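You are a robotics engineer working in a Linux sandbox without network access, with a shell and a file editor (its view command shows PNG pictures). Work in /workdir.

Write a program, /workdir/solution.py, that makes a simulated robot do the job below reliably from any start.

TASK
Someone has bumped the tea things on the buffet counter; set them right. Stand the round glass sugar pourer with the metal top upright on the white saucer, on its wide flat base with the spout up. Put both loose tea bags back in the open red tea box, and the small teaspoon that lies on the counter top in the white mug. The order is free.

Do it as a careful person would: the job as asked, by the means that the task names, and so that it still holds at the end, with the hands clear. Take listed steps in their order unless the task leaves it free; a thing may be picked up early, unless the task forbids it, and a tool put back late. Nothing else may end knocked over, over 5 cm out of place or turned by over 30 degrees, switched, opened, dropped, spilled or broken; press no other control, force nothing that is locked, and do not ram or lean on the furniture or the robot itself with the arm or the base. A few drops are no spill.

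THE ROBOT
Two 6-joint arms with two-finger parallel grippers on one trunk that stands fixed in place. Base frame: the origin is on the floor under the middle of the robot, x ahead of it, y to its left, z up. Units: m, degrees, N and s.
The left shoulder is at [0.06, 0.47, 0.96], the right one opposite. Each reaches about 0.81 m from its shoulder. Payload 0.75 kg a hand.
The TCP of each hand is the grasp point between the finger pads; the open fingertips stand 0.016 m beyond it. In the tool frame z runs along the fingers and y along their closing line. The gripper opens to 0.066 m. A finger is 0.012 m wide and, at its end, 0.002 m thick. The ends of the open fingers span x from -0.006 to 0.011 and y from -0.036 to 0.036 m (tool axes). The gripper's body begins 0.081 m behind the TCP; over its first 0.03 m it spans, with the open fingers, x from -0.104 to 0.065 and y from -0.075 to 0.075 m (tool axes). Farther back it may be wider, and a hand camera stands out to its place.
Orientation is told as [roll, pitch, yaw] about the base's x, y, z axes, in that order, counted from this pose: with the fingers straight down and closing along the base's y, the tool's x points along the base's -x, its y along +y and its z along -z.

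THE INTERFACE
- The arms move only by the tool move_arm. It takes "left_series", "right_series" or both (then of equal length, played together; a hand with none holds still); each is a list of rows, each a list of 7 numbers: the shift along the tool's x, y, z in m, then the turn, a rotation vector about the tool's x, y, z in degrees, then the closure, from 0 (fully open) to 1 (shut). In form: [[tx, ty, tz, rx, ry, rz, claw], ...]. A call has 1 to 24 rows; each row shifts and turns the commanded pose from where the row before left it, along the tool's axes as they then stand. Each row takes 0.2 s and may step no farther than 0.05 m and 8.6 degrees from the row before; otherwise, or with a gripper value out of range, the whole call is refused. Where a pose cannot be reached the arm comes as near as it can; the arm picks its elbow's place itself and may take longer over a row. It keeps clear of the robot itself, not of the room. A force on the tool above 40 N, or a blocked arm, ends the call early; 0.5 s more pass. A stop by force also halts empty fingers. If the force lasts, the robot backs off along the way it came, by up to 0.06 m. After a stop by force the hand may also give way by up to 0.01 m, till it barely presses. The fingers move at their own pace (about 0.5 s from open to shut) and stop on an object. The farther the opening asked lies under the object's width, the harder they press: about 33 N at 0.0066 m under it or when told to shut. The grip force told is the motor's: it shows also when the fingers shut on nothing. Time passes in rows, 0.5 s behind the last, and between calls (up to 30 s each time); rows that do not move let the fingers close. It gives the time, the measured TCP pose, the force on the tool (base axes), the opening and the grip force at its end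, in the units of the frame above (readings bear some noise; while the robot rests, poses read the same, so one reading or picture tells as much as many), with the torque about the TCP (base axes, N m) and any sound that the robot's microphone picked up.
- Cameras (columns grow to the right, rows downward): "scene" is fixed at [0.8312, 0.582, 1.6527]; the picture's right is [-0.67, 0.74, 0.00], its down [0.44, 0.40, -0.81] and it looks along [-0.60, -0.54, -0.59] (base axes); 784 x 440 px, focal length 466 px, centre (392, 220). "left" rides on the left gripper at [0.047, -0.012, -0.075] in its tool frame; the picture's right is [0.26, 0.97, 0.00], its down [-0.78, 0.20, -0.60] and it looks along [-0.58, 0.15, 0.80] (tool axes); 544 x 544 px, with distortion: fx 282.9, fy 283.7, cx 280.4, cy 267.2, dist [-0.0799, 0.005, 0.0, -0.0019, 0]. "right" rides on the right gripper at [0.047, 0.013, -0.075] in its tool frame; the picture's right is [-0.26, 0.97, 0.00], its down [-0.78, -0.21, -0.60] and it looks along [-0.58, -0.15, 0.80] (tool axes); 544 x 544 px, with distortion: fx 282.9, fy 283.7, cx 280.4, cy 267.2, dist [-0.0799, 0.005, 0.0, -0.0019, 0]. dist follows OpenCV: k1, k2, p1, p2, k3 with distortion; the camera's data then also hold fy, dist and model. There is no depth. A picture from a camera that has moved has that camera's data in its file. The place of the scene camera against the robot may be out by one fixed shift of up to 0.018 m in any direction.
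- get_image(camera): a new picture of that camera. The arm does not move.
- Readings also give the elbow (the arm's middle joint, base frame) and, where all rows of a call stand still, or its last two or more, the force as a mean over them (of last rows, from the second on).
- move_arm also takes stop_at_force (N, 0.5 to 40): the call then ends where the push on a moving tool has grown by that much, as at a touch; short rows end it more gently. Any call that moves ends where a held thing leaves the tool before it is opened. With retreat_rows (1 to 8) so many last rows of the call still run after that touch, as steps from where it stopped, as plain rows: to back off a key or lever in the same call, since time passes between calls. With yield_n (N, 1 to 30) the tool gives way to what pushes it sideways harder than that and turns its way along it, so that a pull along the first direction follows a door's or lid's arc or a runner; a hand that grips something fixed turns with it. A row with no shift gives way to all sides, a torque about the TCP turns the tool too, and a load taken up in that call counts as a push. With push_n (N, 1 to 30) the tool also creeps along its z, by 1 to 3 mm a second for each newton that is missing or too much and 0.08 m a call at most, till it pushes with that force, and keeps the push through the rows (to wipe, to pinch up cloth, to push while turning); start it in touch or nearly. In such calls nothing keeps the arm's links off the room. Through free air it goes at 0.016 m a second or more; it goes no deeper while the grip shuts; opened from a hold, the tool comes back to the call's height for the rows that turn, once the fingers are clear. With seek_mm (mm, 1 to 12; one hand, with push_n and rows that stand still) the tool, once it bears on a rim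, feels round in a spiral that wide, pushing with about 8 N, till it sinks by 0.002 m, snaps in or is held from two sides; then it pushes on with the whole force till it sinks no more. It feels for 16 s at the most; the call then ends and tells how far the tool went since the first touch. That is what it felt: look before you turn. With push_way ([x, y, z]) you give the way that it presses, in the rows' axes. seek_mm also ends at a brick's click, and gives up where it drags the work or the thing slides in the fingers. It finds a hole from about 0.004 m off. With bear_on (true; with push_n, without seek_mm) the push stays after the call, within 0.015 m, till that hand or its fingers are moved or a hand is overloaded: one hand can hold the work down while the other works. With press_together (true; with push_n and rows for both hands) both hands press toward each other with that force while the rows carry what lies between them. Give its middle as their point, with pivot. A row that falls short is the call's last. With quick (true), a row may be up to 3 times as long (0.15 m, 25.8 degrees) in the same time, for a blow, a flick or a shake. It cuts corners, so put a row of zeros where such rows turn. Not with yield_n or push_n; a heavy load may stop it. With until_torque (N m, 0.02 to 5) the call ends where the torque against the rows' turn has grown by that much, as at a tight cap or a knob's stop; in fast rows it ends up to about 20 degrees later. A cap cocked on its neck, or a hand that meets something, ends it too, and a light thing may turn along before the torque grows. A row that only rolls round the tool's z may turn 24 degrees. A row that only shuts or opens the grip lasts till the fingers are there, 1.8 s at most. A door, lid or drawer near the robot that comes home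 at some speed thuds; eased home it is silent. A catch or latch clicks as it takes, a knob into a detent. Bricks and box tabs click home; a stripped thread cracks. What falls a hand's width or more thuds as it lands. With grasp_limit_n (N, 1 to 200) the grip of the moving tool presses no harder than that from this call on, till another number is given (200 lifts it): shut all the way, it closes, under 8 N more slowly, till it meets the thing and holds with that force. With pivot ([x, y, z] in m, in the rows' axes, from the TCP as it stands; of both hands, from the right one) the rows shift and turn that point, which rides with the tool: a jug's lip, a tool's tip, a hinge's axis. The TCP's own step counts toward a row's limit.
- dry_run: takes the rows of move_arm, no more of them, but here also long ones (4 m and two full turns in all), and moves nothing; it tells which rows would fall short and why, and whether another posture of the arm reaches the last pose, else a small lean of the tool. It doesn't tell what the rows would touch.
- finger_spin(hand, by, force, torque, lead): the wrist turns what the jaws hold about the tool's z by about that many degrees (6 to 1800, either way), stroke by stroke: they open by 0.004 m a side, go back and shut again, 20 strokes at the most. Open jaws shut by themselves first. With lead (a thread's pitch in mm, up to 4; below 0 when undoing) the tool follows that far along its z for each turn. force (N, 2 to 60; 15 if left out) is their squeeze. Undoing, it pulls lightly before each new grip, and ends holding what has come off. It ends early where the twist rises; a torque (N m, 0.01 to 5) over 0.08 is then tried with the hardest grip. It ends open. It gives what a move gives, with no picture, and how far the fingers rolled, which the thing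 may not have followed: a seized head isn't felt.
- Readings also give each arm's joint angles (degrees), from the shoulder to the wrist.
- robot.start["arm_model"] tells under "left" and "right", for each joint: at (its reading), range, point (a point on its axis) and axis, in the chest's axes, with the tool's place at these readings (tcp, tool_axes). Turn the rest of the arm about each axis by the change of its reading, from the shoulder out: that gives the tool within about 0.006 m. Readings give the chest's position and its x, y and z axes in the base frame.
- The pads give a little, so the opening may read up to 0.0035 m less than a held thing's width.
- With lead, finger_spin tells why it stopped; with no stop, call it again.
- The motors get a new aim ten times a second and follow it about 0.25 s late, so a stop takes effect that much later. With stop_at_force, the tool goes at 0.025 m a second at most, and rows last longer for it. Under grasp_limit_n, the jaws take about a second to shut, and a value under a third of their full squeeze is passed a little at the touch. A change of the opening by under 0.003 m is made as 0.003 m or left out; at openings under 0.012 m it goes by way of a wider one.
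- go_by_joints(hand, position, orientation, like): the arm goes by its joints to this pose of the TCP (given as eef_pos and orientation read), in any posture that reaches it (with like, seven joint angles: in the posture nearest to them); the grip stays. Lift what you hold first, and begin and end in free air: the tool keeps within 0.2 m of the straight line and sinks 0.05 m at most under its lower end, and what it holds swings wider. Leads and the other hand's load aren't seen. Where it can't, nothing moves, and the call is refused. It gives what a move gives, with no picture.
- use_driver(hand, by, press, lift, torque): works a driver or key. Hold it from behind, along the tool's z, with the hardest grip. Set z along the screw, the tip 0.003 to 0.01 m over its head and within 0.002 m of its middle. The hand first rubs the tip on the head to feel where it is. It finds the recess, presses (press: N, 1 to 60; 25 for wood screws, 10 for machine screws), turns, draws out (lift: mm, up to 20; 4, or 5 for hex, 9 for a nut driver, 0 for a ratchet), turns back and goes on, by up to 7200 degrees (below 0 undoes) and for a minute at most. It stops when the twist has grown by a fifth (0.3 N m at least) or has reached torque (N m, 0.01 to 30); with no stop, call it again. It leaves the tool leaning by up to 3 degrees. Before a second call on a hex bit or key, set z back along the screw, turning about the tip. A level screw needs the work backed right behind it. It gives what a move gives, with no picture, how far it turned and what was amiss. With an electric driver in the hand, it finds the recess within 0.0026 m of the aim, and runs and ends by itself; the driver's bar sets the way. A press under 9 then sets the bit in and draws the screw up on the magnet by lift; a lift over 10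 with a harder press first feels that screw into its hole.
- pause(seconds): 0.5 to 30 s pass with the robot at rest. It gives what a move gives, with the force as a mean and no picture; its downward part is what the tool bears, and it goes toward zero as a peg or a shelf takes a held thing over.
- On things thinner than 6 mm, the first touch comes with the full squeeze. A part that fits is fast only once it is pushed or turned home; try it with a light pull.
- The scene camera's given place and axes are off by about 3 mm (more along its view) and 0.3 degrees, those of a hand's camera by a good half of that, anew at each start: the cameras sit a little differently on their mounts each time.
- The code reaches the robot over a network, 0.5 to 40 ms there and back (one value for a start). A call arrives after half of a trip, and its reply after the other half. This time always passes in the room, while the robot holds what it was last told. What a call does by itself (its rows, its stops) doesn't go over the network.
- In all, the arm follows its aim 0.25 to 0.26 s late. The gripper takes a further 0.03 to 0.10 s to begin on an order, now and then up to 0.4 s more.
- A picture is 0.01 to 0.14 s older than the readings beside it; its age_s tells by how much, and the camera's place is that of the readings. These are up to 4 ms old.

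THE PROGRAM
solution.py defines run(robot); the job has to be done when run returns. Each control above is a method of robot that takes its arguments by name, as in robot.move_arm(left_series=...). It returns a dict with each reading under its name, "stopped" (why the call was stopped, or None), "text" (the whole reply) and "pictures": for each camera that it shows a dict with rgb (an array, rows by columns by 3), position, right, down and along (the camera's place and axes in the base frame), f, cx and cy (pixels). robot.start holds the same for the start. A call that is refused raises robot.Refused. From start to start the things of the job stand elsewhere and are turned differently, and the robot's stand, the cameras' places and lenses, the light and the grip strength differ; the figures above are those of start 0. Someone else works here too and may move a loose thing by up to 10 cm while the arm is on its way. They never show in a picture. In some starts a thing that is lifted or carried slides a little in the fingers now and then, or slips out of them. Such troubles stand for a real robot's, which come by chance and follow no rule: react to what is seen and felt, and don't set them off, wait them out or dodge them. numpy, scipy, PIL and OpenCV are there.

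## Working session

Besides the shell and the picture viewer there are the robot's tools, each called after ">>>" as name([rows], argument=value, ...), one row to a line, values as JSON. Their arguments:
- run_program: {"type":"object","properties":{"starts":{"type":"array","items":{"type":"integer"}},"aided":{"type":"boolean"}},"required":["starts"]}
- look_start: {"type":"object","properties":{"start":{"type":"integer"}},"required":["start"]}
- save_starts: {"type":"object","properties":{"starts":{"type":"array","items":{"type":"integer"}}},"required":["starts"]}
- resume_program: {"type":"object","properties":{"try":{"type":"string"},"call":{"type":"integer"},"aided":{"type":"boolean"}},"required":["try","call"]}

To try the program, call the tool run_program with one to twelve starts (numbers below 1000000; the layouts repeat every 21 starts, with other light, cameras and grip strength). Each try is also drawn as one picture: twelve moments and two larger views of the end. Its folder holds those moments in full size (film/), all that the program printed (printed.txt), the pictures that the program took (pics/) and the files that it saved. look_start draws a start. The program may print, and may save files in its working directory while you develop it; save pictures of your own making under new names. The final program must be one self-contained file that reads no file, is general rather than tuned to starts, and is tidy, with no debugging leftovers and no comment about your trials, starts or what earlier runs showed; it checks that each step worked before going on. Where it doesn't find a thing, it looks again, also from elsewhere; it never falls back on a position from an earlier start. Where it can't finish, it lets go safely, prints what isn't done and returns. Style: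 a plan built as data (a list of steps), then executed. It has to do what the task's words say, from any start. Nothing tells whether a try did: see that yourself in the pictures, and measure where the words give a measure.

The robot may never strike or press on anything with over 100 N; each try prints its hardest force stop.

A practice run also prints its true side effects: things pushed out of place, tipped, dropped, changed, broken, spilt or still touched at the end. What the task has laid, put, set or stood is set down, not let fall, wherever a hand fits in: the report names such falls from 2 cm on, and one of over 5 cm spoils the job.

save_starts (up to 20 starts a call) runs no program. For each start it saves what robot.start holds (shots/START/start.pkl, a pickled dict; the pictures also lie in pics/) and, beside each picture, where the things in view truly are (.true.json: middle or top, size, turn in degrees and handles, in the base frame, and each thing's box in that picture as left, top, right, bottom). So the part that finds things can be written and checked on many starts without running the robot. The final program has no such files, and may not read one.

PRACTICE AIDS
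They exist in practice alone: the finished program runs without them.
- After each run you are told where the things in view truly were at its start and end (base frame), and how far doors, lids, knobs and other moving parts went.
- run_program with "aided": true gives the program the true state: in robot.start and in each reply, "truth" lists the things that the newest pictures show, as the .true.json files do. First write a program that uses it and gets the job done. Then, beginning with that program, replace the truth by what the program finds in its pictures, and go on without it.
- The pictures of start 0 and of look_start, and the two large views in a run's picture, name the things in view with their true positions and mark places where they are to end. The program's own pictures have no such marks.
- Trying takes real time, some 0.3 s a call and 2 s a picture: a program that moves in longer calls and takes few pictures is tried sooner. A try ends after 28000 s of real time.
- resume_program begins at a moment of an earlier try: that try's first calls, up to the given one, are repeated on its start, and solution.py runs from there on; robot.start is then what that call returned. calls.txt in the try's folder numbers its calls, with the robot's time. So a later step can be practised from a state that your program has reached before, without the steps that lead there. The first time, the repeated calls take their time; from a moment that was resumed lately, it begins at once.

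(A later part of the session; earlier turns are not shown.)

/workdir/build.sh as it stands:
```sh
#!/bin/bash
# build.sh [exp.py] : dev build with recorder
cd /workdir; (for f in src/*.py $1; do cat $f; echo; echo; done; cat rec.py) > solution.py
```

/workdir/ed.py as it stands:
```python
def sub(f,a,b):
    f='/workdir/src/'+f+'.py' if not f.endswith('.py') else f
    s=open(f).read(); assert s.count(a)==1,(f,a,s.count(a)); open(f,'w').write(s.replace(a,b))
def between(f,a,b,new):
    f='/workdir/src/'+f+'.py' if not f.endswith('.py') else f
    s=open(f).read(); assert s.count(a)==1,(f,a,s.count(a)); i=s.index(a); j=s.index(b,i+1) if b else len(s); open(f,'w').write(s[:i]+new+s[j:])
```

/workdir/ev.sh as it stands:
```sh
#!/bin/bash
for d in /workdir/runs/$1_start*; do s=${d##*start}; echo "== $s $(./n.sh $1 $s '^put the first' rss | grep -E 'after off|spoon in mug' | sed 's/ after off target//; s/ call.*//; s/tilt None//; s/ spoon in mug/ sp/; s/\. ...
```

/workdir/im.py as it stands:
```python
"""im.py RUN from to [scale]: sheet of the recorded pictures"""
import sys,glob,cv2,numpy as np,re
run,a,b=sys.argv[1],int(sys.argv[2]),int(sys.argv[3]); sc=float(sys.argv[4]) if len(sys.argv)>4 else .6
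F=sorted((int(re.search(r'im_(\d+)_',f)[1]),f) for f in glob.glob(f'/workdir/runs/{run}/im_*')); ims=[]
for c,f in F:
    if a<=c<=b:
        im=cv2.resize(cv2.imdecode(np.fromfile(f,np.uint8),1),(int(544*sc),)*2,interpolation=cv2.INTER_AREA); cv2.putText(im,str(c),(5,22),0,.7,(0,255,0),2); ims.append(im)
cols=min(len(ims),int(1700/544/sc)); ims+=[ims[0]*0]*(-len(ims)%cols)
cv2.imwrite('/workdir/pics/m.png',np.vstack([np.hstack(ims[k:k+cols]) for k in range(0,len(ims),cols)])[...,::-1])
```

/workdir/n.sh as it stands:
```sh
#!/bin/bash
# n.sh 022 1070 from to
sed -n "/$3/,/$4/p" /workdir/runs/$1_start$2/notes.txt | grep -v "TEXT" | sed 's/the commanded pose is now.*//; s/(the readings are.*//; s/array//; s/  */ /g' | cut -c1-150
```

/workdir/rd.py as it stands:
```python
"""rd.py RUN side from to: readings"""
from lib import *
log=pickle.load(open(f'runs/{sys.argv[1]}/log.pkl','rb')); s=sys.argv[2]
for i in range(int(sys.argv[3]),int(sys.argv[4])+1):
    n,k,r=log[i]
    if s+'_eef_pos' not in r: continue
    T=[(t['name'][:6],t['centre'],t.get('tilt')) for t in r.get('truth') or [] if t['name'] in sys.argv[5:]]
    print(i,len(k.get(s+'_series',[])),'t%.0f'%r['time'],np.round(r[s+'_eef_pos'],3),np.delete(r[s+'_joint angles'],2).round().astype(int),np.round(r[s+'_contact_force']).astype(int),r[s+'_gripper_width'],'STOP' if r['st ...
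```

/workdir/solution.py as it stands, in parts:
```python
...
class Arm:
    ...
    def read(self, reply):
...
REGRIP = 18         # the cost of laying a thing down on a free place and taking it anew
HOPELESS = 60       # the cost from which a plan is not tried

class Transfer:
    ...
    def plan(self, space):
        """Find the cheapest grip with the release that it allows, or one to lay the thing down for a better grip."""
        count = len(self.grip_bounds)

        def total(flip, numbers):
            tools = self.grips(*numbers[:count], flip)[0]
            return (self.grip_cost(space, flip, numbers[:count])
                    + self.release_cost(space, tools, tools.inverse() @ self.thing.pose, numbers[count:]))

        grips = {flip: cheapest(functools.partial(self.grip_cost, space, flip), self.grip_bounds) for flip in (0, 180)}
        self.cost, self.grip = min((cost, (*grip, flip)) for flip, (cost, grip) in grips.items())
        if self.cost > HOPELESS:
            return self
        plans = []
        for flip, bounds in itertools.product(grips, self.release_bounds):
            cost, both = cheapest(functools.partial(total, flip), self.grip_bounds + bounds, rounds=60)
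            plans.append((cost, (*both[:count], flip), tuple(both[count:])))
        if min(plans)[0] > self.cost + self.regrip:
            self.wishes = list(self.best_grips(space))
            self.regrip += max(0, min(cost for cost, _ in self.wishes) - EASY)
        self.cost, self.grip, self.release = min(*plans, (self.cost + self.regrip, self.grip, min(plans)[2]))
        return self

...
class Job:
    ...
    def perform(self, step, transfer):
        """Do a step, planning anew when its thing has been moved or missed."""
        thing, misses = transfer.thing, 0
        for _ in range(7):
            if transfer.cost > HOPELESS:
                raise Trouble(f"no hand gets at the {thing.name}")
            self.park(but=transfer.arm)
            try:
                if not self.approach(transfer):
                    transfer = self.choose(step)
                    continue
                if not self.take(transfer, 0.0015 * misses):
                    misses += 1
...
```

View /workdir/pics/m.png

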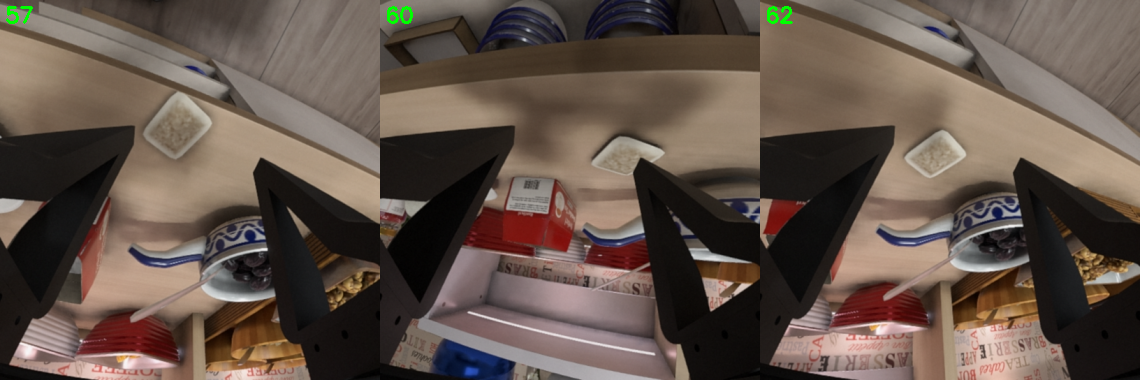

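```bash
cd /workdir && python3 - <<'E'
from ed import *
sub('60_job','if transfer.cost > HOPELESS:','if transfer.cost > HOPELESS + 12 * len(thing.faults):')
sub('57_ways','''        if self.cost > HOPELESS:
            return self''','''        if self.cost > 2 * HOPELESS:
            return self''')
sub('57_ways','# the cost from which a plan is not tried','# the cost from which a plan is not tried without a new survey')
E
./build.sh; python3 -c "import ast;ast.parse(open('solution.py').read())"
```

```text
(no output)
```

>>> run_program(starts=[4209,4210,4213,4214,4215,4217,4219,4220], aided=true)

```text
start 4209: the program ran to its end; ended at 947 s after 355 calls; force stops 0; side effects: none; picture: runs/027_start4209/film.png
truly, at the start (base frame, m): sugar pourer middle [0.583, -0.133, 0.931], turned 14.0 degrees; saucer middle [0.447, -0.041, 0.91], turned -179.0 degrees; tea bag middle [0.421, 0.101, 0.905], turned -66.0 degrees; tea box middle [0.632, 0.084, 0.939], turned -3.0 degrees; tea bag middle [0.389, 0.276, 0.905], turned -147.0 degrees; teaspoon middle [0.42, -0.13, 0.907], turned -152.0 degrees; mug middle [0.443, -0.282, 0.947], turned -77.0 degrees; walnut half middle [0.472, 0.511, 0.974], turned -176.0 degrees; walnut half middle [0.474, 0.492, 0.965], turned -105.0 degrees; walnut half middle [0.488, 0.44, 0.975], turned -85.0 degrees; walnut half middle [0.479, 0.443, 0.962], turned -167.0 degrees; walnut half middle [0.486, 0.545, 0.977], turned -156.0 degrees; walnut half middle [0.476, 0.538, 0.965], turned -13.0 degrees; walnut half middle [0.479, 0.486, 0.951], turned 92.0 degrees; walnut half middle [0.501, 0.484, 0.969], turned 126.0 degrees; walnut half middle [0.481, 0.452, 0.949], turned 119.0 degrees
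truly, at the end (base frame, m): sugar pourer middle [0.451, -0.035, 0.974], turned -76.0 degrees; saucer middle [0.447, -0.041, 0.91], turned -179.0 degrees; tea bag middle [0.677, 0.084, 0.93]; tea box middle [0.632, 0.084, 0.939], turned -3.0 degrees; teaspoon middle [0.399, -0.239, 0.968], turned 120.0 degrees; mug middle [0.443, -0.282, 0.947], turned -77.0 degrees; walnut half middle [0.472, 0.511, 0.974], turned -176.0 degrees; walnut half middle [0.474, 0.492, 0.965], turned -105.0 degrees; walnut half middle [0.488, 0.44, 0.975], turned -85.0 degrees; walnut half middle [0.479, 0.443, 0.962], turned -167.0 degrees; walnut half middle [0.486, 0.545, 0.977], turned -156.0 degrees; walnut half middle [0.476, 0.538, 0.965], turned -13.0 degrees; walnut half middle [0.479, 0.486, 0.951], turned 92.0 degrees; walnut half middle [0.501, 0.484, 0.969], turned 126.0 degrees; walnut half middle [0.477, 0.587, 0.978], turned 21.0 degrees; walnut half middle [0.499, 0.465, 0.96], turned -48.0 degrees
Not done: put the teaspoon in the mug (the teaspoon is not to be seen).

start 4210: the program ran to its end; ended at 389 s after 167 calls; force stops 0; side effects: none; picture: runs/027_start4210/film.png
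truly, at the start (base frame, m): sugar pourer middle [0.477, 0.008, 0.931], turned 177.0 degrees; saucer middle [0.329, 0.076, 0.91], turned 10.0 degrees; tea bag middle [0.306, 0.209, 0.905], turned -106.0 degrees; tea box middle [0.464, 0.221, 0.939], turned 3.0 degrees; tea bag middle [0.274, 0.39, 0.905], turned -70.0 degrees; teaspoon middle [0.357, -0.035, 0.907], turned 3.0 degrees; mug middle [0.385, -0.163, 0.947], turned -34.0 degrees; prune middle [0.358, 0.461, 0.957], turned -146.0 degrees; walnut half middle [0.359, 0.569, 0.975], turned -80.0 degrees; prune middle [0.345, 0.438, 0.948], turned -106.0 degrees; prune middle [0.384, 0.481, 0.95], turned -174.0 degrees; prune middle [0.359, 0.469, 0.941], turned -155.0 degrees; walnut half middle [0.35, 0.572, 0.962], turned -162.0 degrees; prune middle [0.398, 0.461, 0.948], turned 178.0 degrees; prune middle [0.42, 0.47, 0.956], turned -178.0 degrees; walnut half middle [0.386, 0.567, 0.962], turned -169.0 degrees
truly, at the end (base frame, m): sugar pourer middle [0.333, 0.083, 0.974], turned -139.0 degrees; saucer middle [0.329, 0.076, 0.91], turned 10.0 degrees; tea bag middle [0.486, 0.212, 0.925]; tea box middle [0.464, 0.221, 0.939], turned 3.0 degrees; tea bag middle [0.482, 0.223, 0.927]; teaspoon middle [0.359, -0.13, 0.973], turned -60.0 degrees; mug middle [0.385, -0.163, 0.947], turned -34.0 degrees; prune middle [0.358, 0.461, 0.957], turned -146.0 degrees; prune middle [0.345, 0.438, 0.948], turned -106.0 degrees; walnut half middle [0.359, 0.569, 0.975], turned -80.0 degrees; prune middle [0.384, 0.481, 0.95], turned -174.0 degrees; prune middle [0.359, 0.469, 0.941], turned -155.0 degrees; walnut half middle [0.35, 0.572, 0.962], turned -162.0 degrees; prune middle [0.398, 0.461, 0.948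], turned 178.0 degrees; prune middle [0.42, 0.47, 0.956], turned -178.0 degrees; prune middle [0.389, 0.442, 0.941], turned -179.0 degrees

start 4213: the program ran to its end; ended at 831 s after 321 calls; force stops 0; side effects: none; picture: runs/027_start4213/film.png
truly, at the start (base frame, m): sugar pourer middle [0.516, -0.129, 0.931], turned 167.0 degrees; saucer middle [0.411, -0.022, 0.91], turned -97.0 degrees; tea bag middle [0.363, 0.141, 0.905], turned 142.0 degrees; tea box middle [0.539, 0.083, 0.939], turned -7.0 degrees; tea bag middle [0.381, 0.248, 0.905], turned 16.0 degrees; teaspoon middle [0.354, -0.153, 0.907], turned -17.0 degrees; mug middle [0.392, -0.253, 0.947], turned -21.0 degrees; walnut half middle [0.487, 0.516, 0.974], turned 179.0 degrees; walnut half middle [0.496, 0.444, 0.975], turned -90.0 degrees; walnut half middle [0.487, 0.497, 0.965], turned -111.0 degrees; walnut half middle [0.488, 0.448, 0.962], turned -172.0 degrees; walnut half middle [0.493, 0.543, 0.965], turned -18.0 degrees; walnut half middle [0.504, 0.549, 0.977], turned -161.0 degrees; walnut half middle [0.492, 0.492, 0.951], turned 86.0 degrees; walnut half middle [0.491, 0.457, 0.949], turned 114.0 degrees; walnut half middle [0.513, 0.488, 0.969], turned 121.0 degrees
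truly, at the end (base frame, m): sugar pourer middle [0.408, -0.031, 0.974], turned -126.0 degrees; saucer middle [0.411, -0.022, 0.91], turned -97.0 degrees; tea bag middle [0.54, 0.065, 0.93]; tea box middle [0.539, 0.083, 0.939], turned -7.0 degrees; teaspoon middle [0.339, -0.23, 0.97], turned -74.0 degrees; mug middle [0.361, -0.256, 0.947], turned -22.0 degrees; walnut half middle [0.487, 0.516, 0.974], turned 179.0 degrees; walnut half middle [0.496, 0.444, 0.975], turned -90.0 degrees; walnut half middle [0.487, 0.497, 0.965], turned -111.0 degrees; walnut half middle [0.488, 0.448, 0.962], turned -172.0 degrees; walnut half middle [0.493, 0.543, 0.965], turned -18.0 degrees; walnut half middle [0.504, 0.549, 0.977], turned -161.0 degrees; walnut half middle [0.492, 0.492, 0.951], turned 86.0 degrees; walnut half middle [0.491, 0.457, 0.949], turned 114.0 degrees; walnut half middle [0.513, 0.488, 0.969], turned 121.0 degrees; walnut half middle [0.51, 0.469, 0.96], turned -53.0 degrees

start 4214: the program ran to its end; ended at 469 s after 184 calls; force stops 3, the hardest at 40 N; side effects: none; picture: runs/027_start4214/film.png
truly, at the start (base frame, m): sugar pourer middle [0.546, -0.042, 0.93], turned 178.0 degrees; saucer middle [0.445, 0.03, 0.91], turned -1.0 degrees; tea bag middle [0.409, 0.178, 0.905], turned -47.0 degrees; tea box middle [0.53, 0.171, 0.939], turned 3.0 degrees; tea bag middle [0.346, 0.323, 0.905], turned -90.0 degrees; teaspoon middle [0.41, -0.093, 0.907], turned 178.0 degrees; mug middle [0.441, -0.198, 0.947], turned -47.0 degrees; walnut half middle [0.422, 0.519, 0.975], turned -80.0 degrees; walnut half middle [0.413, 0.521, 0.962], turned -161.0 degrees; walnut half middle [0.403, 0.569, 0.965],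 turned -100.0 degrees; walnut half middle [0.4, 0.588, 0.974], turned -170.0 degrees; prune middle [0.422, 0.411, 0.957], turned -145.0 degrees; walnut half middle [0.414, 0.531, 0.949], turned 124.0 degrees; walnut half middle [0.431, 0.565, 0.969], turned 132.0 degrees; walnut half middle [0.431, 0.545, 0.96], turned -43.0 degrees; prune middle [0.409, 0.387, 0.948], turned -106.0 degrees
truly, at the end (base frame, m): sugar pourer middle [0.449, 0.02, 0.976], turned -120.0 degrees; saucer middle [0.444, 0.03, 0.91], turned -1.0 degrees; tea bag middle [0.496, 0.161, 0.939]; tea box middle [0.53, 0.171, 0.939], turned 3.0 degrees; tea bag middle [0.512, 0.162, 0.929]; teaspoon middle [0.435, -0.176, 0.966], turned 118.0 degrees; mug middle [0.435, -0.183, 0.947], turned -42.0 degrees; walnut half middle [0.422, 0.519, 0.975], turned -80.0 degrees; walnut half middle [0.413, 0.521, 0.962], turned -161.0 degrees; walnut half middle [0.403, 0.569, 0.965], turned -100.0 degrees; walnut half middle [0.4, 0.588, 0.974], turned -170.0 degrees; prune middle [0.422, 0.411, 0.957], turned -145.0 degrees; walnut half middle [0.414, 0.531, 0.949], turned 124.0 degrees; walnut half middle [0.431, 0.565, 0.969], turned 132.0 degrees; walnut half middle [0.431, 0.545, 0.96], turned -43.0 degrees; prune middle [0.409, 0.387, 0.948], turned -106.0 degrees

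start 4215: the program ran to its end; ended at 411 s after 174 calls; force stops 0; side effects: none; picture: runs/027_start4215/film.png
truly, at the start (base frame, m): sugar pourer middle [0.559, -0.055, 0.93], turned -10.0 degrees; saucer middle [0.396, 0.034, 0.91], turned -77.0 degrees; tea bag middle [0.379, 0.157, 0.905], turned 66.0 degrees; tea box middle [0.544, 0.166, 0.939], turned 9.0 degrees; tea bag middle [0.321, 0.267, 0.905], turned -64.0 degrees; teaspoon middle [0.368, -0.072, 0.907], turned -1.0 degrees; mug middle [0.383, -0.175, 0.947], turned -100.0 degrees; walnut half middle [0.417, 0.53, 0.975], turned -85.0 degrees; walnut half middle [0.408, 0.533, 0.962], turned -166.0 degrees; prune middle [0.408, 0.423, 0.957], turned -150.0 degrees; prune middle [0.393, 0.4, 0.948], turned -111.0 degrees; walnut half middle [0.402, 0.582, 0.965], turned -105.0 degrees; prune middle [0.409, 0.431, 0.941], turned -160.0 degrees; walnut half middle [0.401, 0.601, 0.974], turned -175.0 degrees; walnut half middle [0.41, 0.543, 0.949], turned 120.0 degrees; walnut half middle [0.444, 0.526, 0.962], turned -174.0 degrees
truly, at the end (base frame, m): sugar pourer middle [0.397, 0.043, 0.974], turned 31.0 degrees; saucer middle [0.396, 0.034, 0.91], turned -77.0 degrees; tea box middle [0.544, 0.166, 0.939], turned 9.0 degrees; teaspoon middle [0.399, -0.139, 0.971], turned -123.0 degrees; mug middle [0.383, -0.175, 0.947], turned -100.0 degrees; walnut half middle [0.417, 0.53, 0.975], turned -85.0 degrees; walnut half middle [0.408, 0.533, 0.962], turned -166.0 degrees; prune middle [0.408, 0.423, 0.957], turned -150.0 degrees; prune middle [0.393, 0.4, 0.948], turned -111.0 degrees; walnut half middle [0.402, 0.582, 0.965], turned -105.0 degrees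; walnut half middle [0.401, 0.601, 0.974], turned -175.0 degrees; prune middle [0.409, 0.431, 0.941], turned -160.0 degrees; walnut half middle [0.444, 0.526, 0.962], turned -174.0 degrees; prune middle [0.435, 0.441, 0.95], turned -178.0 degrees; walnut half middle [0.428, 0.556, 0.96], turned -48.0 degrees; walnut half middle [0.429, 0.575, 0.969], turned 127.0 degrees

start 4217: the program ran to its end; ended at 478 s after 193 calls; force stops 1, the hardest at 40 N; side effects: none; picture: runs/027_start4217/film.png
truly, at the start (base frame, m): sugar pourer middle [0.613, -0.111, 0.931], turned 168.0 degrees; saucer middle [0.49, 0.026, 0.91], turned 102.0 degrees; tea bag middle [0.464, 0.169, 0.905], turned -99.0 degrees; tea box middle [0.686, 0.088, 0.939], turned -173.0 degrees; tea bag middle [0.48, 0.272, 0.905], turned 178.0 degrees; teaspoon middle [0.453, -0.128, 0.907], turned 173.0 degrees; mug middle [0.452, -0.265, 0.947], turned -169.0 degrees; walnut half middle [0.58, 0.535, 0.974], turned 179.0 degrees; walnut half middle [0.59, 0.463, 0.975], turned -90.0 degrees; walnut half middle [0.581, 0.467, 0.962], turned -172.0 degrees; walnut half middle [0.58, 0.516, 0.965], turned -110.0 degrees; walnut half middle [0.584, 0.476, 0.949], turned 114.0 degrees; walnut half middle [0.586, 0.51, 0.951], turned 87.0 degrees; prune middle [0.571, 0.357, 0.957], turned -155.0 degrees; prune middle [0.554, 0.335, 0.948], turned -116.0 degrees; walnut half middle [0.586, 0.561, 0.965], turned -17.0 degrees
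truly, at the end (base frame, m): sugar pourer middle [0.493, 0.018, 0.974], turned -106.0 degrees; saucer middle [0.49, 0.026, 0.91], turned 102.0 degrees; tea box middle [0.686, 0.088, 0.939], turned -173.0 degrees; teaspoon middle [0.478, -0.269, 0.967], turned 135.0 degrees; mug middle [0.452, -0.265, 0.947], turned -169.0 degrees; walnut half middle [0.58, 0.535, 0.974], turned 179.0 degrees; walnut half middle [0.59, 0.463, 0.975], turned -90.0 degrees; walnut half middle [0.581, 0.467, 0.962], turned -172.0 degrees; walnut half middle [0.58, 0.516, 0.965], turned -110.0 degrees; walnut half middle [0.584, 0.476, 0.949], turned 114.0 degrees; walnut half middle [0.586, 0.51, 0.951], turned 87.0 degrees; prune middle [0.571, 0.357, 0.957], turned -155.0 degrees; walnut half middle [0.586, 0.561, 0.965], turned -17.0 degrees; prune middle [0.554, 0.335, 0.948], turned -116.0 degrees; walnut half middle [0.597, 0.568, 0.977], turned -161.0 degrees; walnut half middle [0.607, 0.506, 0.969], turned 122.0 degrees

start 4219: the program ran to its end; ended at 407 s after 171 calls; force stops 0; side effects: none; picture: runs/027_start4219/film.png
truly, at the start (base frame, m): sugar pourer middle [0.499, 0.055, 0.931], turned 173.0 degrees; saucer middle [0.358, 0.146, 0.91], turned -1.0 degrees; tea bag middle [0.368, 0.274, 0.905], turned 70.0 degrees; tea box middle [0.591, 0.271, 0.939], turned 113.0 degrees; tea bag middle [0.324, 0.362, 0.905], turned 44.0 degrees; teaspoon middle [0.392, 0.0, 0.907], turned 177.0 degrees; mug middle [0.376, -0.106, 0.947], turned 141.0 degrees; prune middle [0.395, 0.493, 0.948], turned -110.0 degrees; prune middle [0.41, 0.516, 0.957], turned -149.0 degrees; prune middle [0.4, 0.473, 0.932], turned -51.0 degrees;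 prune middle [0.411, 0.524, 0.941], turned -159.0 degrees; prune spoon middle [0.45, 0.431, 0.962], turned -82.0 degrees; prune middle [0.437, 0.534, 0.95], turned -178.0 degrees; prune middle [0.439, 0.495, 0.941], turned 177.0 degrees; prune middle [0.449, 0.512, 0.948], turned 175.0 degrees; prune middle [0.43, 0.448, 0.929], turned 10.0 degrees
truly, at the end (base frame, m): sugar pourer middle [0.354, 0.135, 0.976], turned -140.0 degrees; saucer middle [0.357, 0.146, 0.91], turned -1.0 degrees; tea box middle [0.591, 0.271, 0.939], turned 113.0 degrees; teaspoon middle [0.404, -0.117, 0.968], turned -175.0 degrees; mug middle [0.376, -0.106, 0.947], turned 141.0 degrees; prune middle [0.395, 0.493, 0.948], turned -110.0 degrees; prune middle [0.41, 0.516, 0.957], turned -149.0 degrees; prune middle [0.4, 0.473, 0.932], turned -51.0 degrees; prune middle [0.411, 0.524, 0.941], turned -159.0 degrees; prune spoon middle [0.45, 0.431, 0.962], turned -82.0 degrees; prune middle [0.403, 0.503, 0.929], turned -107.0 degrees; prune middle [0.437, 0.534, 0.95], turned -178.0 degrees; prune middle [0.439, 0.495, 0.941], turned 177.0 degrees; prune middle [0.449, 0.512, 0.948], turned 175.0 degrees; prune middle [0.43, 0.448, 0.929], turned 10.0 degrees; handled bowl middle [0.444, 0.444, 0.937], turned -88.0 degrees

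start 4220: the program ran to its end; ended at 496 s after 188 calls; force stops 0; side effects: none; picture: runs/027_start4220/film.png
truly, at the start (base frame, m): sugar pourer middle [0.615, -0.058, 0.93], turned 162.0 degrees; saucer middle [0.487, -0.02, 0.91], turned -95.0 degrees; tea bag middle [0.457, 0.098, 0.905], turned -101.0 degrees; tea box middle [0.612, 0.09, 0.939], turned -5.0 degrees; tea bag middle [0.451, 0.247, 0.905], turned -107.0 degrees; teaspoon middle [0.556, -0.139, 0.907], turned 169.0 degrees; mug middle [0.405, -0.241, 0.947], turned -93.0 degrees; walnut half middle [0.542, 0.521, 0.974], turned -179.0 degrees; walnut half middle [0.543, 0.502, 0.965], turned -108.0 degrees; walnut half middle [0.554, 0.45, 0.975], turned -88.0 degrees; walnut half middle [0.545, 0.454, 0.962], turned -170.0 degrees; walnut half middle [0.547, 0.548, 0.965], turned -16.0 degrees; walnut half middle [0.548, 0.497, 0.951], turned 89.0 degrees; walnut half middle [0.548, 0.463, 0.949], turned 116.0 degrees; walnut half middle [0.558, 0.555, 0.977], turned -159.0 degrees; walnut half middle [0.569, 0.494, 0.969], turned 123.0 degrees
truly, at the end (base frame, m): sugar pourer middle [0.486, -0.02, 0.974], turned -75.0 degrees; saucer middle [0.485, -0.017, 0.91], turned -90.0 degrees; tea box middle [0.612, 0.09, 0.939], turned -5.0 degrees; tea bag middle [0.593, 0.084, 0.925]; teaspoon middle [0.416, -0.232, 0.966], turned 141.0 degrees; mug middle [0.405, -0.241, 0.947], turned -93.0 degrees; walnut half middle [0.542, 0.521, 0.974], turned -179.0 degrees; walnut half middle [0.543, 0.502, 0.965], turned -108.0 degrees; walnut half middle [0.554, 0.45, 0.975], turned -88.0 degrees; walnut half middle [0.545, 0.454, 0.962], turned -170.0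 degrees; walnut half middle [0.547, 0.548, 0.965], turned -16.0 degrees; walnut half middle [0.548, 0.497, 0.951], turned 89.0 degrees; walnut half middle [0.558, 0.555, 0.977], turned -159.0 degrees; walnut half middle [0.569, 0.494, 0.969], turned 123.0 degrees; walnut half middle [0.567, 0.475, 0.96], turned -51.0 degrees; walnut half middle [0.552, 0.598, 0.978], turned 18.0 degrees
```

```bash
cd /workdir && ./ev.sh 027 | cut -c1-200; grep -h ghost runs/027_*/notes.txt | awk '{print $4}' | tr '\n' ' '; echo; ./n.sh 027 4209 '^put the teasp' 'after off' | grep -v "find \(saucer\|tea box\|first\|second\)\|neighb" | cut -c1-140 | head -48
```

```text
== 4209  [45 -1 -9]  [-17 11 -28]  sp 0.1777 sp 0.1061 [-43 22 68] tilt 79 sp 0.2489 sp 0.1438 [ 4 6 64] tilt 0 sp 0.2797 sp 0.2189 sp 0.2457 sp 0.2103
FAULT the teaspoon is not seen at the mug
FAULT the teaspoon is not to be seen
FAULT the teaspoon is not to be seen
FAULT the teaspoon is not to be seen
FAULT the teaspoon is not to be seen
FAULT the teaspoon is not to be seen
== 4210  [ 22 -8 -13]  [ 18 2 -12]  sp 0.6362 [-14 22 73] tilt 72 [ 4 7 64] tilt 0
== 4213  [ 1 -18 -9]  [-36 5 -28]  sp 0.0618 sp 0.2248 sp 0.1121 sp 0.0742 sp 0.1166 [-3 -9 64] tilt 0 sp 0.6894 [-5 16 70] tilt 66
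 MOVED mug [-31. -3. 0.] call 81
 STOPPED call 94 stopped in row 5 (right hand): the held thing left the tool; 
TROUBLE the right arm stopped: stopped in row 5 (right hand): the held thing left the tool; 
 shut 0.0 26.2 [ 0.1 -0.8 -0.7]
 shut 0.0 25.9 [-0.1 0.1 -2.1]
FAULT the fingers do not catch the teaspoon
 shut 0.0 25.8 [0.1 0.8 1.7]
 shut 0.0 25.3 [ 0. -0.6 -0.6]
== 4214  [-17 -9 -10]  [-18 -9 -10]  sp 0.6642 [17 -2 66] tilt 59 [ 5 -10 66] tilt 5
 MOVED mug [-6. 15. 0.] call 107
 STOPPED call 127 stopped in row 5 (left hand): the force on the tool passed its limit at 40 N 
 STOPPED call 128 stopped in row 23 (left hand): the force on the tool passed its limit at 40 N 
 STOPPED call 129 stopped in row 18 (left hand): the force on the tool passed its limit at 40 N 
== 4215  [ 32 5 -30]  [ 32 5 -30]  sp 0.6668 [13 22 71] tilt 68 [ 1 9 64] tilt 0
== 4217  [-36 -12 -27]  [ 8 -8 -28]  sp 0.4381 [ 3 -9 67] tilt 98 [ 3 -8 64] tilt 0
 STOPPED call 80 stopped in row 4 (left hand): the force on the tool passed its limit at 40 N 
 MOVED teaspoon [32. 61. 0.] call 88
 find teaspoon 1.81 (([ 0.492, -0.071, 0.9 ]), 172) [0.0642 0.3579]
== 4219  [ 0 5 -31]  [ 0 6 -31]  sp 0.4156 [ 9 3 68] tilt 63 [ -3 -11 66] tilt 5
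== 4220  [ 33 -10 -30]  [-19 -6 -14]  [ 1 -3 64] tilt 0 sp 0.7113 [10 -7 66] tilt 60
 find first tea bag 2.15 (([0.508, 0.125, 0.9 ]), 163) [0.0571 5.22 ]
0.42 0.41 0.3 0.42 0.57 0.33 0 
put the teaspoon in the mug 91
 plan right SpoonToMug 23.2 [ 0.01 32.006 2.375 0.03 180. ] 0
 plan left SpoonToMug 246.3 [ 0.013 4.658 13.985 0.017 0. ] 0
 gripgap 10.1 [ 49. 13. 107. -23. 32. 36.]
 plan right SpoonToMug 23.2 [ 0.01 32.006 2.375 0.03 180. ] 1
 plan left SpoonToMug 246.3 [ 0.013 4.658 13.985 0.017 0. ] 1
 gripgap 10.1 [ 49. 13. 107. -23. 32. 36.]
 find teaspoon 2.22 (([ 0.424, -0.128, 0.9 ]), -154) [0.0045 4.3978]
 confirm teaspoon 0.1553 [0.0054 0.4943]
 find teaspoon 2.25 (([ 0.424, -0.128, 0.9 ]), -154) [0.0005 0.3285]
 down [0.8 0.6 1.2] [1.2 2.1 7.1] 106
 shut 0.0046 22.9 [0.9 0.9 1.1]
 escape [-0.005 -0.0086 0.002 ] 6.2708 18.328
 lifted true-expected [-3. -4. 8.] tilt 7 op 0.0046
 release 17.8 [ -0.025 -0.024 0.025 143.909 -24.995 -1.065] el 106
 find mug 2.49 (([ 0.443, -0.259, 0.9 ]), -76) [0.0007 0. ]
 above true-expected [-8. 1. 5.] tilt 70 op 0.0043
 confirm mug out of sight
 set [ 0.8 0.5 -2.7] 0.0043 [-0.6 -3.2 4.3]
 set true-expected [-8. 3. 4.] tilt 70 op 0.0043
 check view [-0.31 0.17 0.93] 0.22 0.9545
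 find mug 2.66 (([ 0.443, -0.259, 0.9 ]), -76) [0.0005 0. ]
 spoon in mug 0.1777
 check view [-0.15 0.06 0.99] 0.19 0.9545
 find mug 2.68 (([ 0.442, -0.261, 0.9 ]), -76) [0.0021 0. ]
 spoon in mug 0.1061
 after off target [-43. 22. 68.] tilt 79 call 119
put the teaspoon in the mug 155
FAULT the teaspoon is not to be seen
 find mug 2.56 (([ 0.443, -0.259, 0.9 ]), -76) [0.0002 0. ]
 find sugar pourer 2.24 (([ 0.586, -0.127, 0.931]), 90) [0.0009 0.305 ]
 find mug 2.56 (([ 0.443, -0.259, 0.9 ]), -76) [0. 0.]
 spoon in mug 0.2489
 spoon in mug 0.1438
 find teaspoon 0 
stand the sugar pourer on the saucer 189
 plan right PourerToSaucer 8.8 [ 0.045 -11.994 -33.075 0.006 62.137 0. ] 0
 plan left PourerToSaucer 48.4 [ 0.056 48.658 -32.051 0.003 55.113 180. ] 0
 gripgap 13.5 [ 40. 41. 58. -14. 48. -48.]
 find sugar pourer 2.64 (([ 0.584, -0.128, 0.931]), 91) [0.0016 0.3777]
 confirm sugar pourer 0.4645 [0.001 0.1443]
 down [-0.1 1.3 1.7] [-11.8 -7.9 0.4] 58
 shut 0.0543 5.7 [ 0.8 1.2 -0.4]
 swing 2.3652 [ 0.0169 -0.0302 -0.0017 -47.6643 -40.8872] elbow [57, 59, 53, 53, 62, 76]
 lifted true-expected [ -0. -6. -10.] tilt 1 op 0.0532
 release 0.6 [ 70.955 -44.677] el 79
 viewpoint 15.3292 [ 0.0561 -0.1146 0.0024 17.3437 2.6449 0.7217]
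 above true-expected [ 2. -4. -16.] tilt 2 op 0.0532
```

View /workdir/runs/027_start4209/film.png

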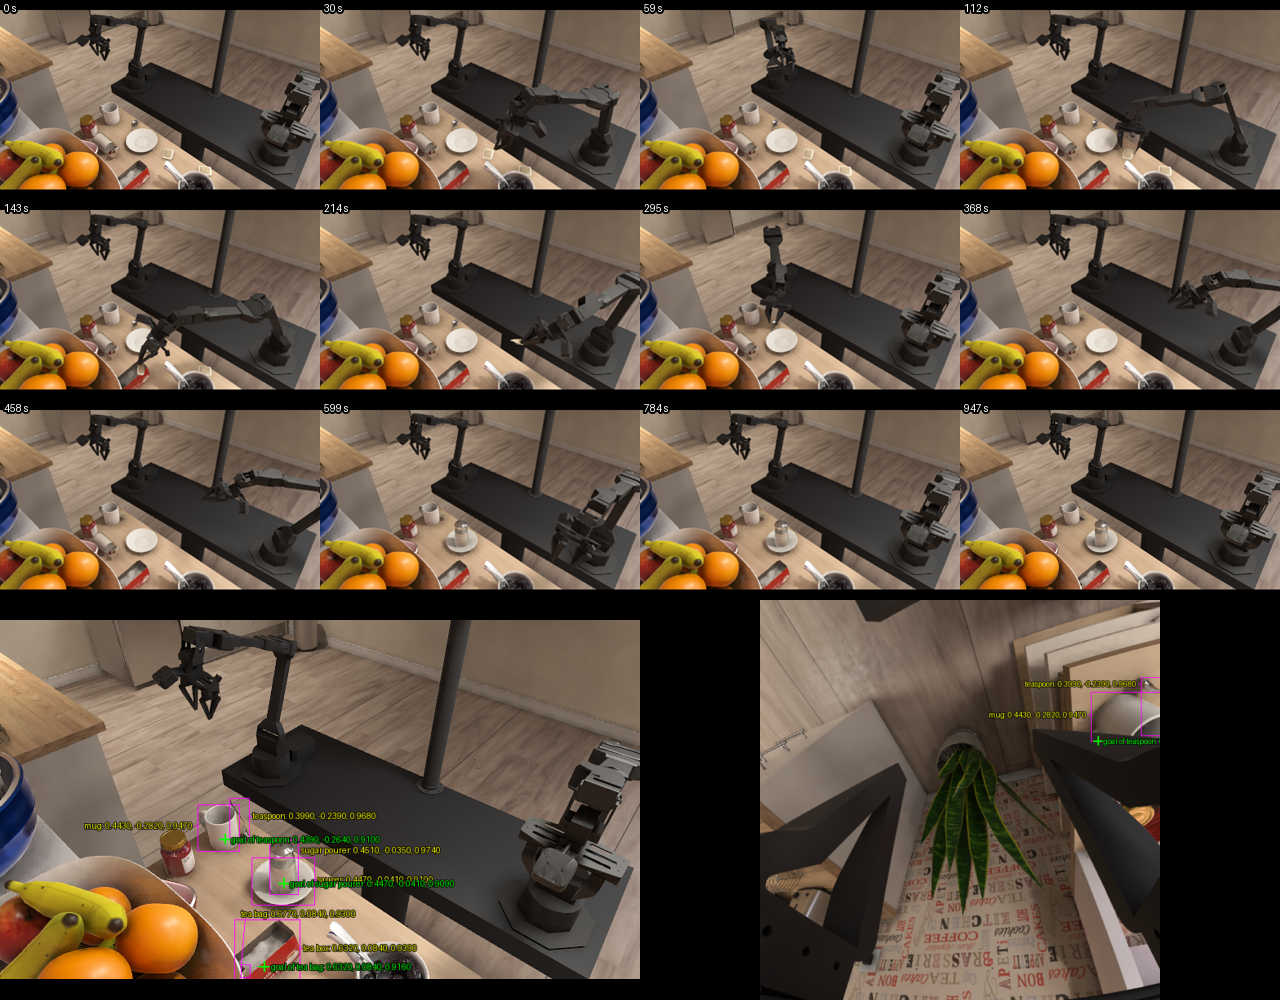

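```bash
cd /workdir && python3 im.py 027_start4209 104 119 0.7; python3 rd.py 027_start4209 right 103 118 teaspoon mug | cut -c1-200
```

```text
103 2 t302 [ 0.414 -0.149  0.915] [ 48  14 106 -23  36  36] [10 10  0] 0.0046  ('teaspo', [0.421, -0.132, 0.908], 7) ('mug', [0.443, -0.282, 0.947], 0)
104 2 t303 [ 0.414 -0.149  0.915] [ 48  14 106 -23  36  36] [11 10  0] 0.0046  ('teaspo', [0.421, -0.132, 0.908], 7) ('mug', [0.443, -0.282, 0.947], 0)
105 8 t305 [ 0.407 -0.154  0.958] [ 48   8 104 -19  42  32] [  0  -1 -10] 0.0046  ('teaspo', [0.416, -0.139, 0.951], 7) ('mug', [0.443, -0.282, 0.947], 0)
106 16 t311 [ 0.439 -0.227  1.121] [29 -6 94 10 55 31] [  0   2 -10] 0.0043  ('teaspo', [0.453, -0.218, 1.111], 24) ('mug', [0.443, -0.282, 0.947], 0)
108 24 t317 [ 0.4   -0.288  1.075] [ 42  -4  98 -30  76  66] [ 2 -1  4] 0.0043  ('teaspo', [0.417, -0.288, 1.071], 6) ('mug', [0.443, -0.282, 0.947], 0)
109 24 t322 [ 0.392 -0.253  1.096] [ 62  16 103 -85 106 116] [1 1 4] 0.0043  ('teaspo', [0.402, -0.248, 1.113], 68) ('mug', [0.443, -0.282, 0.947], 0)
110 4 t323 [ 0.395 -0.247  1.077] [ 62  20 103 -86 106 116] [ 0 -3  2] 0.0043  ('teaspo', [0.405, -0.241, 1.094], 70) ('mug', [0.443, -0.282, 0.947], 0)
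112 19 t328 [ 0.395 -0.247  0.98 ] [ 62  32 106 -82 105 132] [-1 -3  4] 0.0043  ('teaspo', [0.406, -0.238, 0.993], 70) ('mug', [0.443, -0.282, 0.947], 0)
114 4 t329 [ 0.395 -0.247  0.98 ] [ 62  32 106 -82 105 132] [ 0 -3  5] 0.0203  ('teaspo', [0.399, -0.239, 0.968], 79) ('mug', [0.443, -0.282, 0.947], 0)
115 8 t332 [ 0.396 -0.245  1.046] [ 62  23 105 -84 105 121] [ 0 -2 -8] 0.0203  ('teaspo', [0.399, -0.239, 0.968], 79) ('mug', [0.443, -0.282, 0.947], 0)
116 23 t337 [ 0.443 -0.263  1.122] [ 34  -4  89 -13  66  68] [-9 -7 -5] 0.0659  ('teaspo', [0.399, -0.239, 0.968], 79) ('mug', [0.443, -0.282, 0.947], 0)
118 18 t342 [ 0.433 -0.231  1.08 ] [ 14  -2 104  53  60  72] [0 2 5] 0.0659  ('teaspo', [0.399, -0.239, 0.968], 79) ('mug', [0.443, -0.282, 0.947], 0)
```

View /workdir/pics/m.png

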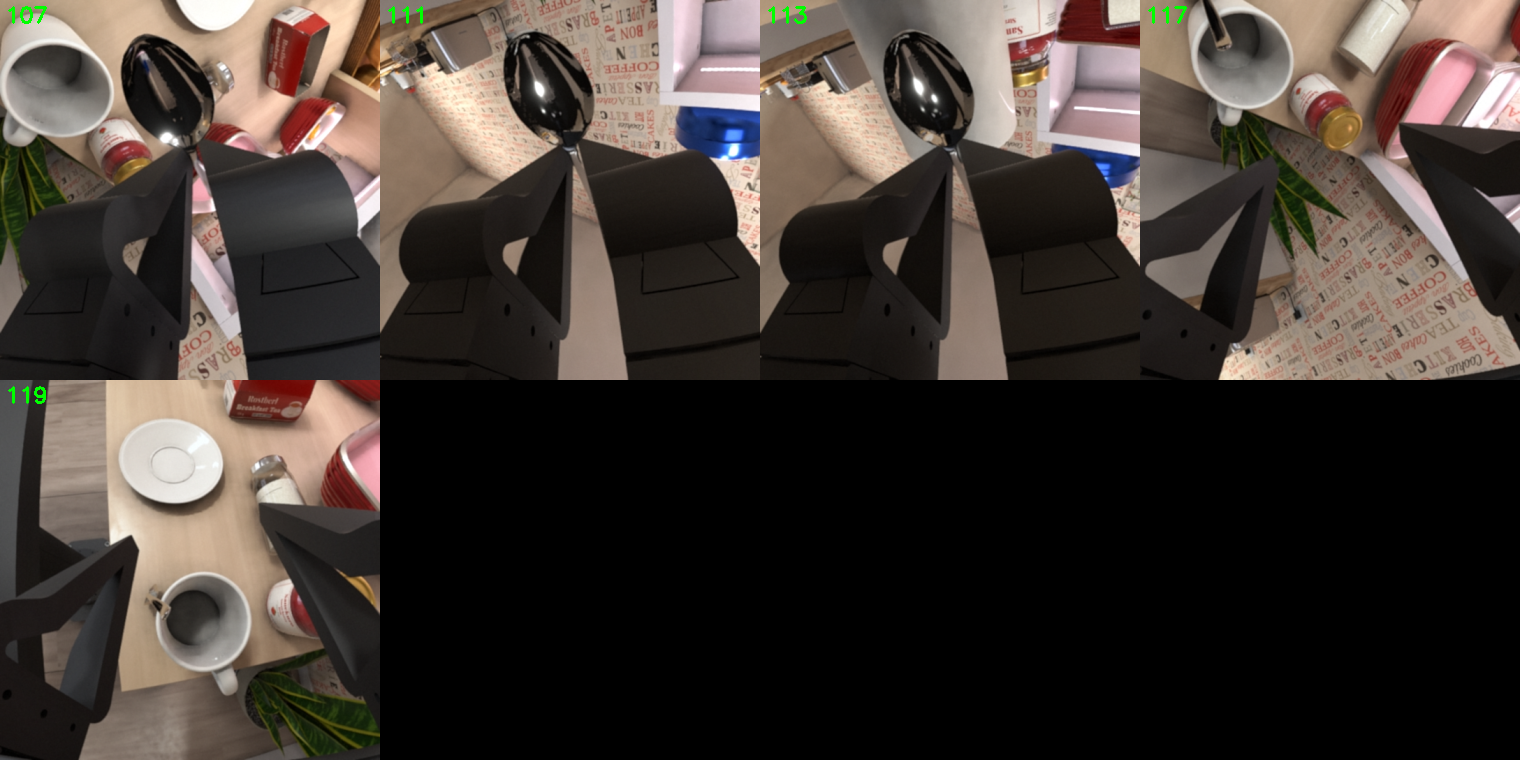

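```bash
cd /workdir && ./n.sh 027 4213 '^put the teasp' 'rss' | grep -v "find \(saucer\|tea box\|first\|second\|mug\|sugar\)\|neighb\|plan left\|in mug 0" | cut -c1-140 | sed '/^stand/,/after off/d' | head -70; python3 rd.py 027_start4213 right 92 96 teaspoon mug | cut -c1-200;  python3 rd.py 025_start3166 right 88 92 teaspoon mug | cut -c1-200
```

```text
put the teaspoon in the mug 80
 plan right SpoonToMug 2.1 [ -0.029 -23.75 -0.295 0.03 0. ] 0
 gripgap 40.5 [ 62. 14. 103. -27. 62. 92.]
 MOVED mug [-31. -3. 0.] call 81
 find teaspoon 3.02 (([ 0.354, -0.152, 0.9 ]), -16) [0.0021 0.9707]
 confirm teaspoon 0.2098 [0.0026 4.4335]
 down [-0.8 -0.1 0.4] [2. 3.9 7.2] 103
 shut 0.0068 33.1 [-0.3 0.4 0.4]
 lifted true-expected [ 1. -2. 7.] tilt 0 op 0.0068
 release 1.8 [ -0.004 0.012 0.004 -97.002 -13.519 0.338] el 120
 STOPPED call 94 stopped in row 5 (right hand): the held thing left the tool; 
TROUBLE the right arm stopped: stopped in row 5 (right hand): the held thing left the tool; 
FAULT the right arm stopped: stopped in row 5 (right hand): the held thing left the tool; 
 find teaspoon 1.18 (([ 0.314, -0.145, 0.9 ]), -22) 
put the teaspoon in the mug 133
 plan right SpoonToMug 2.1 [ -0.032 -20.889 1.13 0.03 180. ] 0
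 gripgap 42.5 [ 67. 13. 104. -23. 64. -80.]
 find teaspoon 1.61 (([ 0.313, -0.145, 0.9 ]), -22) [0.0015 0.6957]
 confirm teaspoon 0.2687 [0.0015 1.842 ]
 down [ 0. -1.4 0.1] [0.7 2.3 5.5] 103
 shut 0.0 26.2 [ 0.1 -0.8 -0.7]
 plan right SpoonToMug 2.1 [ -0.031 -26.605 0.263 0.03 180. ] 0
 gripgap 43.0 [ 70. 15. 103. -29. 66. -74.]
 find teaspoon 1.72 (([ 0.312, -0.139, 0.9 ]), -30) [0.0052 7.1279]
 plan right SpoonToMug 2.0 [ -0.029 -21.272 -0.174 0.03 180. ] 0
 gripgap 50.9 [ 68. 17. 98. -23. 70. -74.]
 find teaspoon 1.49 (([ 0.311, -0.14 , 0.9 ]), -30) [0.0016 0.102 ]
 confirm teaspoon 0.2076 [0.0041 3.7823]
 down [-0.1 -1.3 -1.2] [1.5 3.9 6.7] 98
 shut 0.0 25.9 [-0.1 0.1 -2.1]
 plan right SpoonToMug 2.0 [ -0.031 -20.42 -0.24 0.03 180. ] 0
 gripgap 51.3 [ 68. 17. 98. -22. 70. -74.]
 find teaspoon 1.53 (([ 0.312, -0.142, 0.9 ]), 138) [ 0.0025 168.6469]
 plan right SpoonToMug 6.6 [ -0.039 21.048 4.414 0.029 180. ] 0
 gripgap 13.4 [ 57. 20. 93. -21. 76. 105.]
 find teaspoon 1.54 (([ 0.301, -0.14 , 0.9 ]), -16) [ 0.0116 154.7997]
 plan right SpoonToMug 2.0 [ -0.029 -20.488 -0.56 0.03 180. ] 0
 gripgap 49.8 [ 69. 12. 105. -23. 63. -84.]
 find teaspoon 1.5 (([ 0.303, -0.136, 0.9 ]), 141) [ 0.0049 157.7633]
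 plan right SpoonToMug 5.5 [ -0.034 12.657 3.743 0.03 180. ] 0
 gripgap 14.3 [ 55. 18. 94. -13. 73. 98.]
 find teaspoon 1.54 (([ 0.311, -0.143, 0.9 ]), -15) [ 0.0113 157.4407]
 plan right SpoonToMug 2.0 [ -0.031 -21.062 -0.376 0.03 180. ] 0
 gripgap 44.2 [ 68. 12. 105. -24. 63. -85.]
FAULT the fingers do not catch the teaspoon
 find teaspoon 1.16 (([ 0.315, -0.145, 0.9 ]), -22) [0.0034 6.9344]
put the teaspoon in the mug 235
 plan right SpoonToMug 2.0 [ -0.029 -23.79 -0.474 0.03 0. ] 0
 gripgap 51.6 [ 68. 14. 102. -26. 67. 102.]
 find teaspoon 1.59 (([ 0.315, -0.145, 0.9 ]), -22) [0.0009 0.6745]
 confirm teaspoon 0.1851 [0.0035 3.2477]
 down [0.4 0.4 1.2] [1.4 3.6 5.9] 102
 shut 0.0 25.8 [0.1 0.8 1.7]
 plan right SpoonToMug 2.0 [ -0.028 -26.349 -0.633 0.03 0. ] 0
 gripgap 47.7 [ 69. 15. 103. -29. 67. 104.]
 find teaspoon 1.66 (([ 0.315, -0.145, 0.9 ]), -22) [0. 0.0365]
 confirm teaspoon 0.1461 [0.0039 5.6916]
 down [ 0.6 -1.1 0.6] [2.2 3.9 7. ] 102
 shut 0.0 25.3 [ 0. -0.6 -0.6]
 plan right SpoonToMug 2.0 [ -0.028 -26.349 -0.633 0.03 0. ] 0
 gripgap 47.7 [ 69. 15. 103. -29. 67. 104.]
 find teaspoon 1.64 (([ 0.316, -0.145, 0.9 ]), -22) [0.0004 0.2246]
 confirm teaspoon 0.1652 [0.004 2.8842]
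 down [ 0.3 1. -1.7] [0.9 4.4 7.1] 102
 shut 0.0067 32.9 [-0.6 -0.4 -3.1]
 lifted true-expected [-0. -3. 3.] tilt 6 op 0.0067
 release 1.7 [ -0.007 0.008 0.004 -73.164 -11.231 0.087] el 113
 above true-expected [ 1. -4. 4.] tilt 74 op 0.0065
 confirm mug out of sight
 set [1.1 0.2 1.1] 0.0065 [ 3.4 -0.3 6.3]
92 2 t250 [ 0.324 -0.141  0.92 ] [ 63  14 104 -29  60  90] [ 2  9 10] 0.0068  ('teaspo', [0.355, -0.154, 0.907], 0) ('mug', [0.361, -0.256, 0.947], 0)
93 7 t252 [ 0.325 -0.144  0.961] [ 63  10 100 -28  67  87] [-1 -2 -9] 0.0068  ('teaspo', [0.355, -0.157, 0.948], 0) ('mug', [0.361, -0.256, 0.947], 0)
94 24 t255 [ 0.322 -0.151  1.044] [ 62  -1 100 -28  67  86] [ 0 -4 -2] 0.0 STOP ('teaspo', [0.316, -0.146, 0.903], 8) ('mug', [0.361, -0.256, 0.947], 0)
95 2 t256 [ 0.322 -0.151  1.044] [ 62  -1 100 -28  67  86] [-1 -4 -2] 0.0  ('teaspo', [0.316, -0.146, 0.903], 8) ('mug', [0.361, -0.256, 0.947], 0)
96 3 t257 [ 0.322 -0.151  1.044] [ 62  -1 100 -28  67  86] [-1 -4 -1] 0.02  ('teaspo', [0.316, -0.146, 0.903], 8) ('mug', [0.361, -0.256, 0.947], 0)
88 2 t233 [ 0.41  -0.122  0.92 ] [  46   37   62   -2   90 -137] [-7 -5  4] 0.0073  ('teaspo', [0.368, -0.119, 0.907], 2) ('mug', [0.431, -0.183, 0.947], 0)
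89 8 t236 [ 0.405 -0.109  0.961] [  47   38   53   -2   98 -136] [-19 -21  -7] 0.0073  ('teaspo', [0.363, -0.106, 0.949], 1) ('mug', [0.431, -0.183, 0.947], 0)
90 23 t239 [ 0.41  -0.119  1.003] [  47   31   55   -4   96 -130] [6 8 5] 0.0 STOP ('teaspo', [0.376, -0.093, 0.908], 176) ('mug', [0.431, -0.183, 0.947], 0)
91 2 t240 [ 0.41  -0.119  1.003] [  47   31   55   -4   96 -130] [7 8 5] 0.0  ('teaspo', [0.376, -0.093, 0.908], 176) ('mug', [0.431, -0.183, 0.947], 0)
92 3 t241 [ 0.41  -0.119  1.003] [  47   31   55   -4   96 -130] [-2 -2 -1] 0.0201  ('teaspo', [0.376, -0.093, 0.908], 176) ('mug', [0.431, -0.183, 0.947], 0)
```

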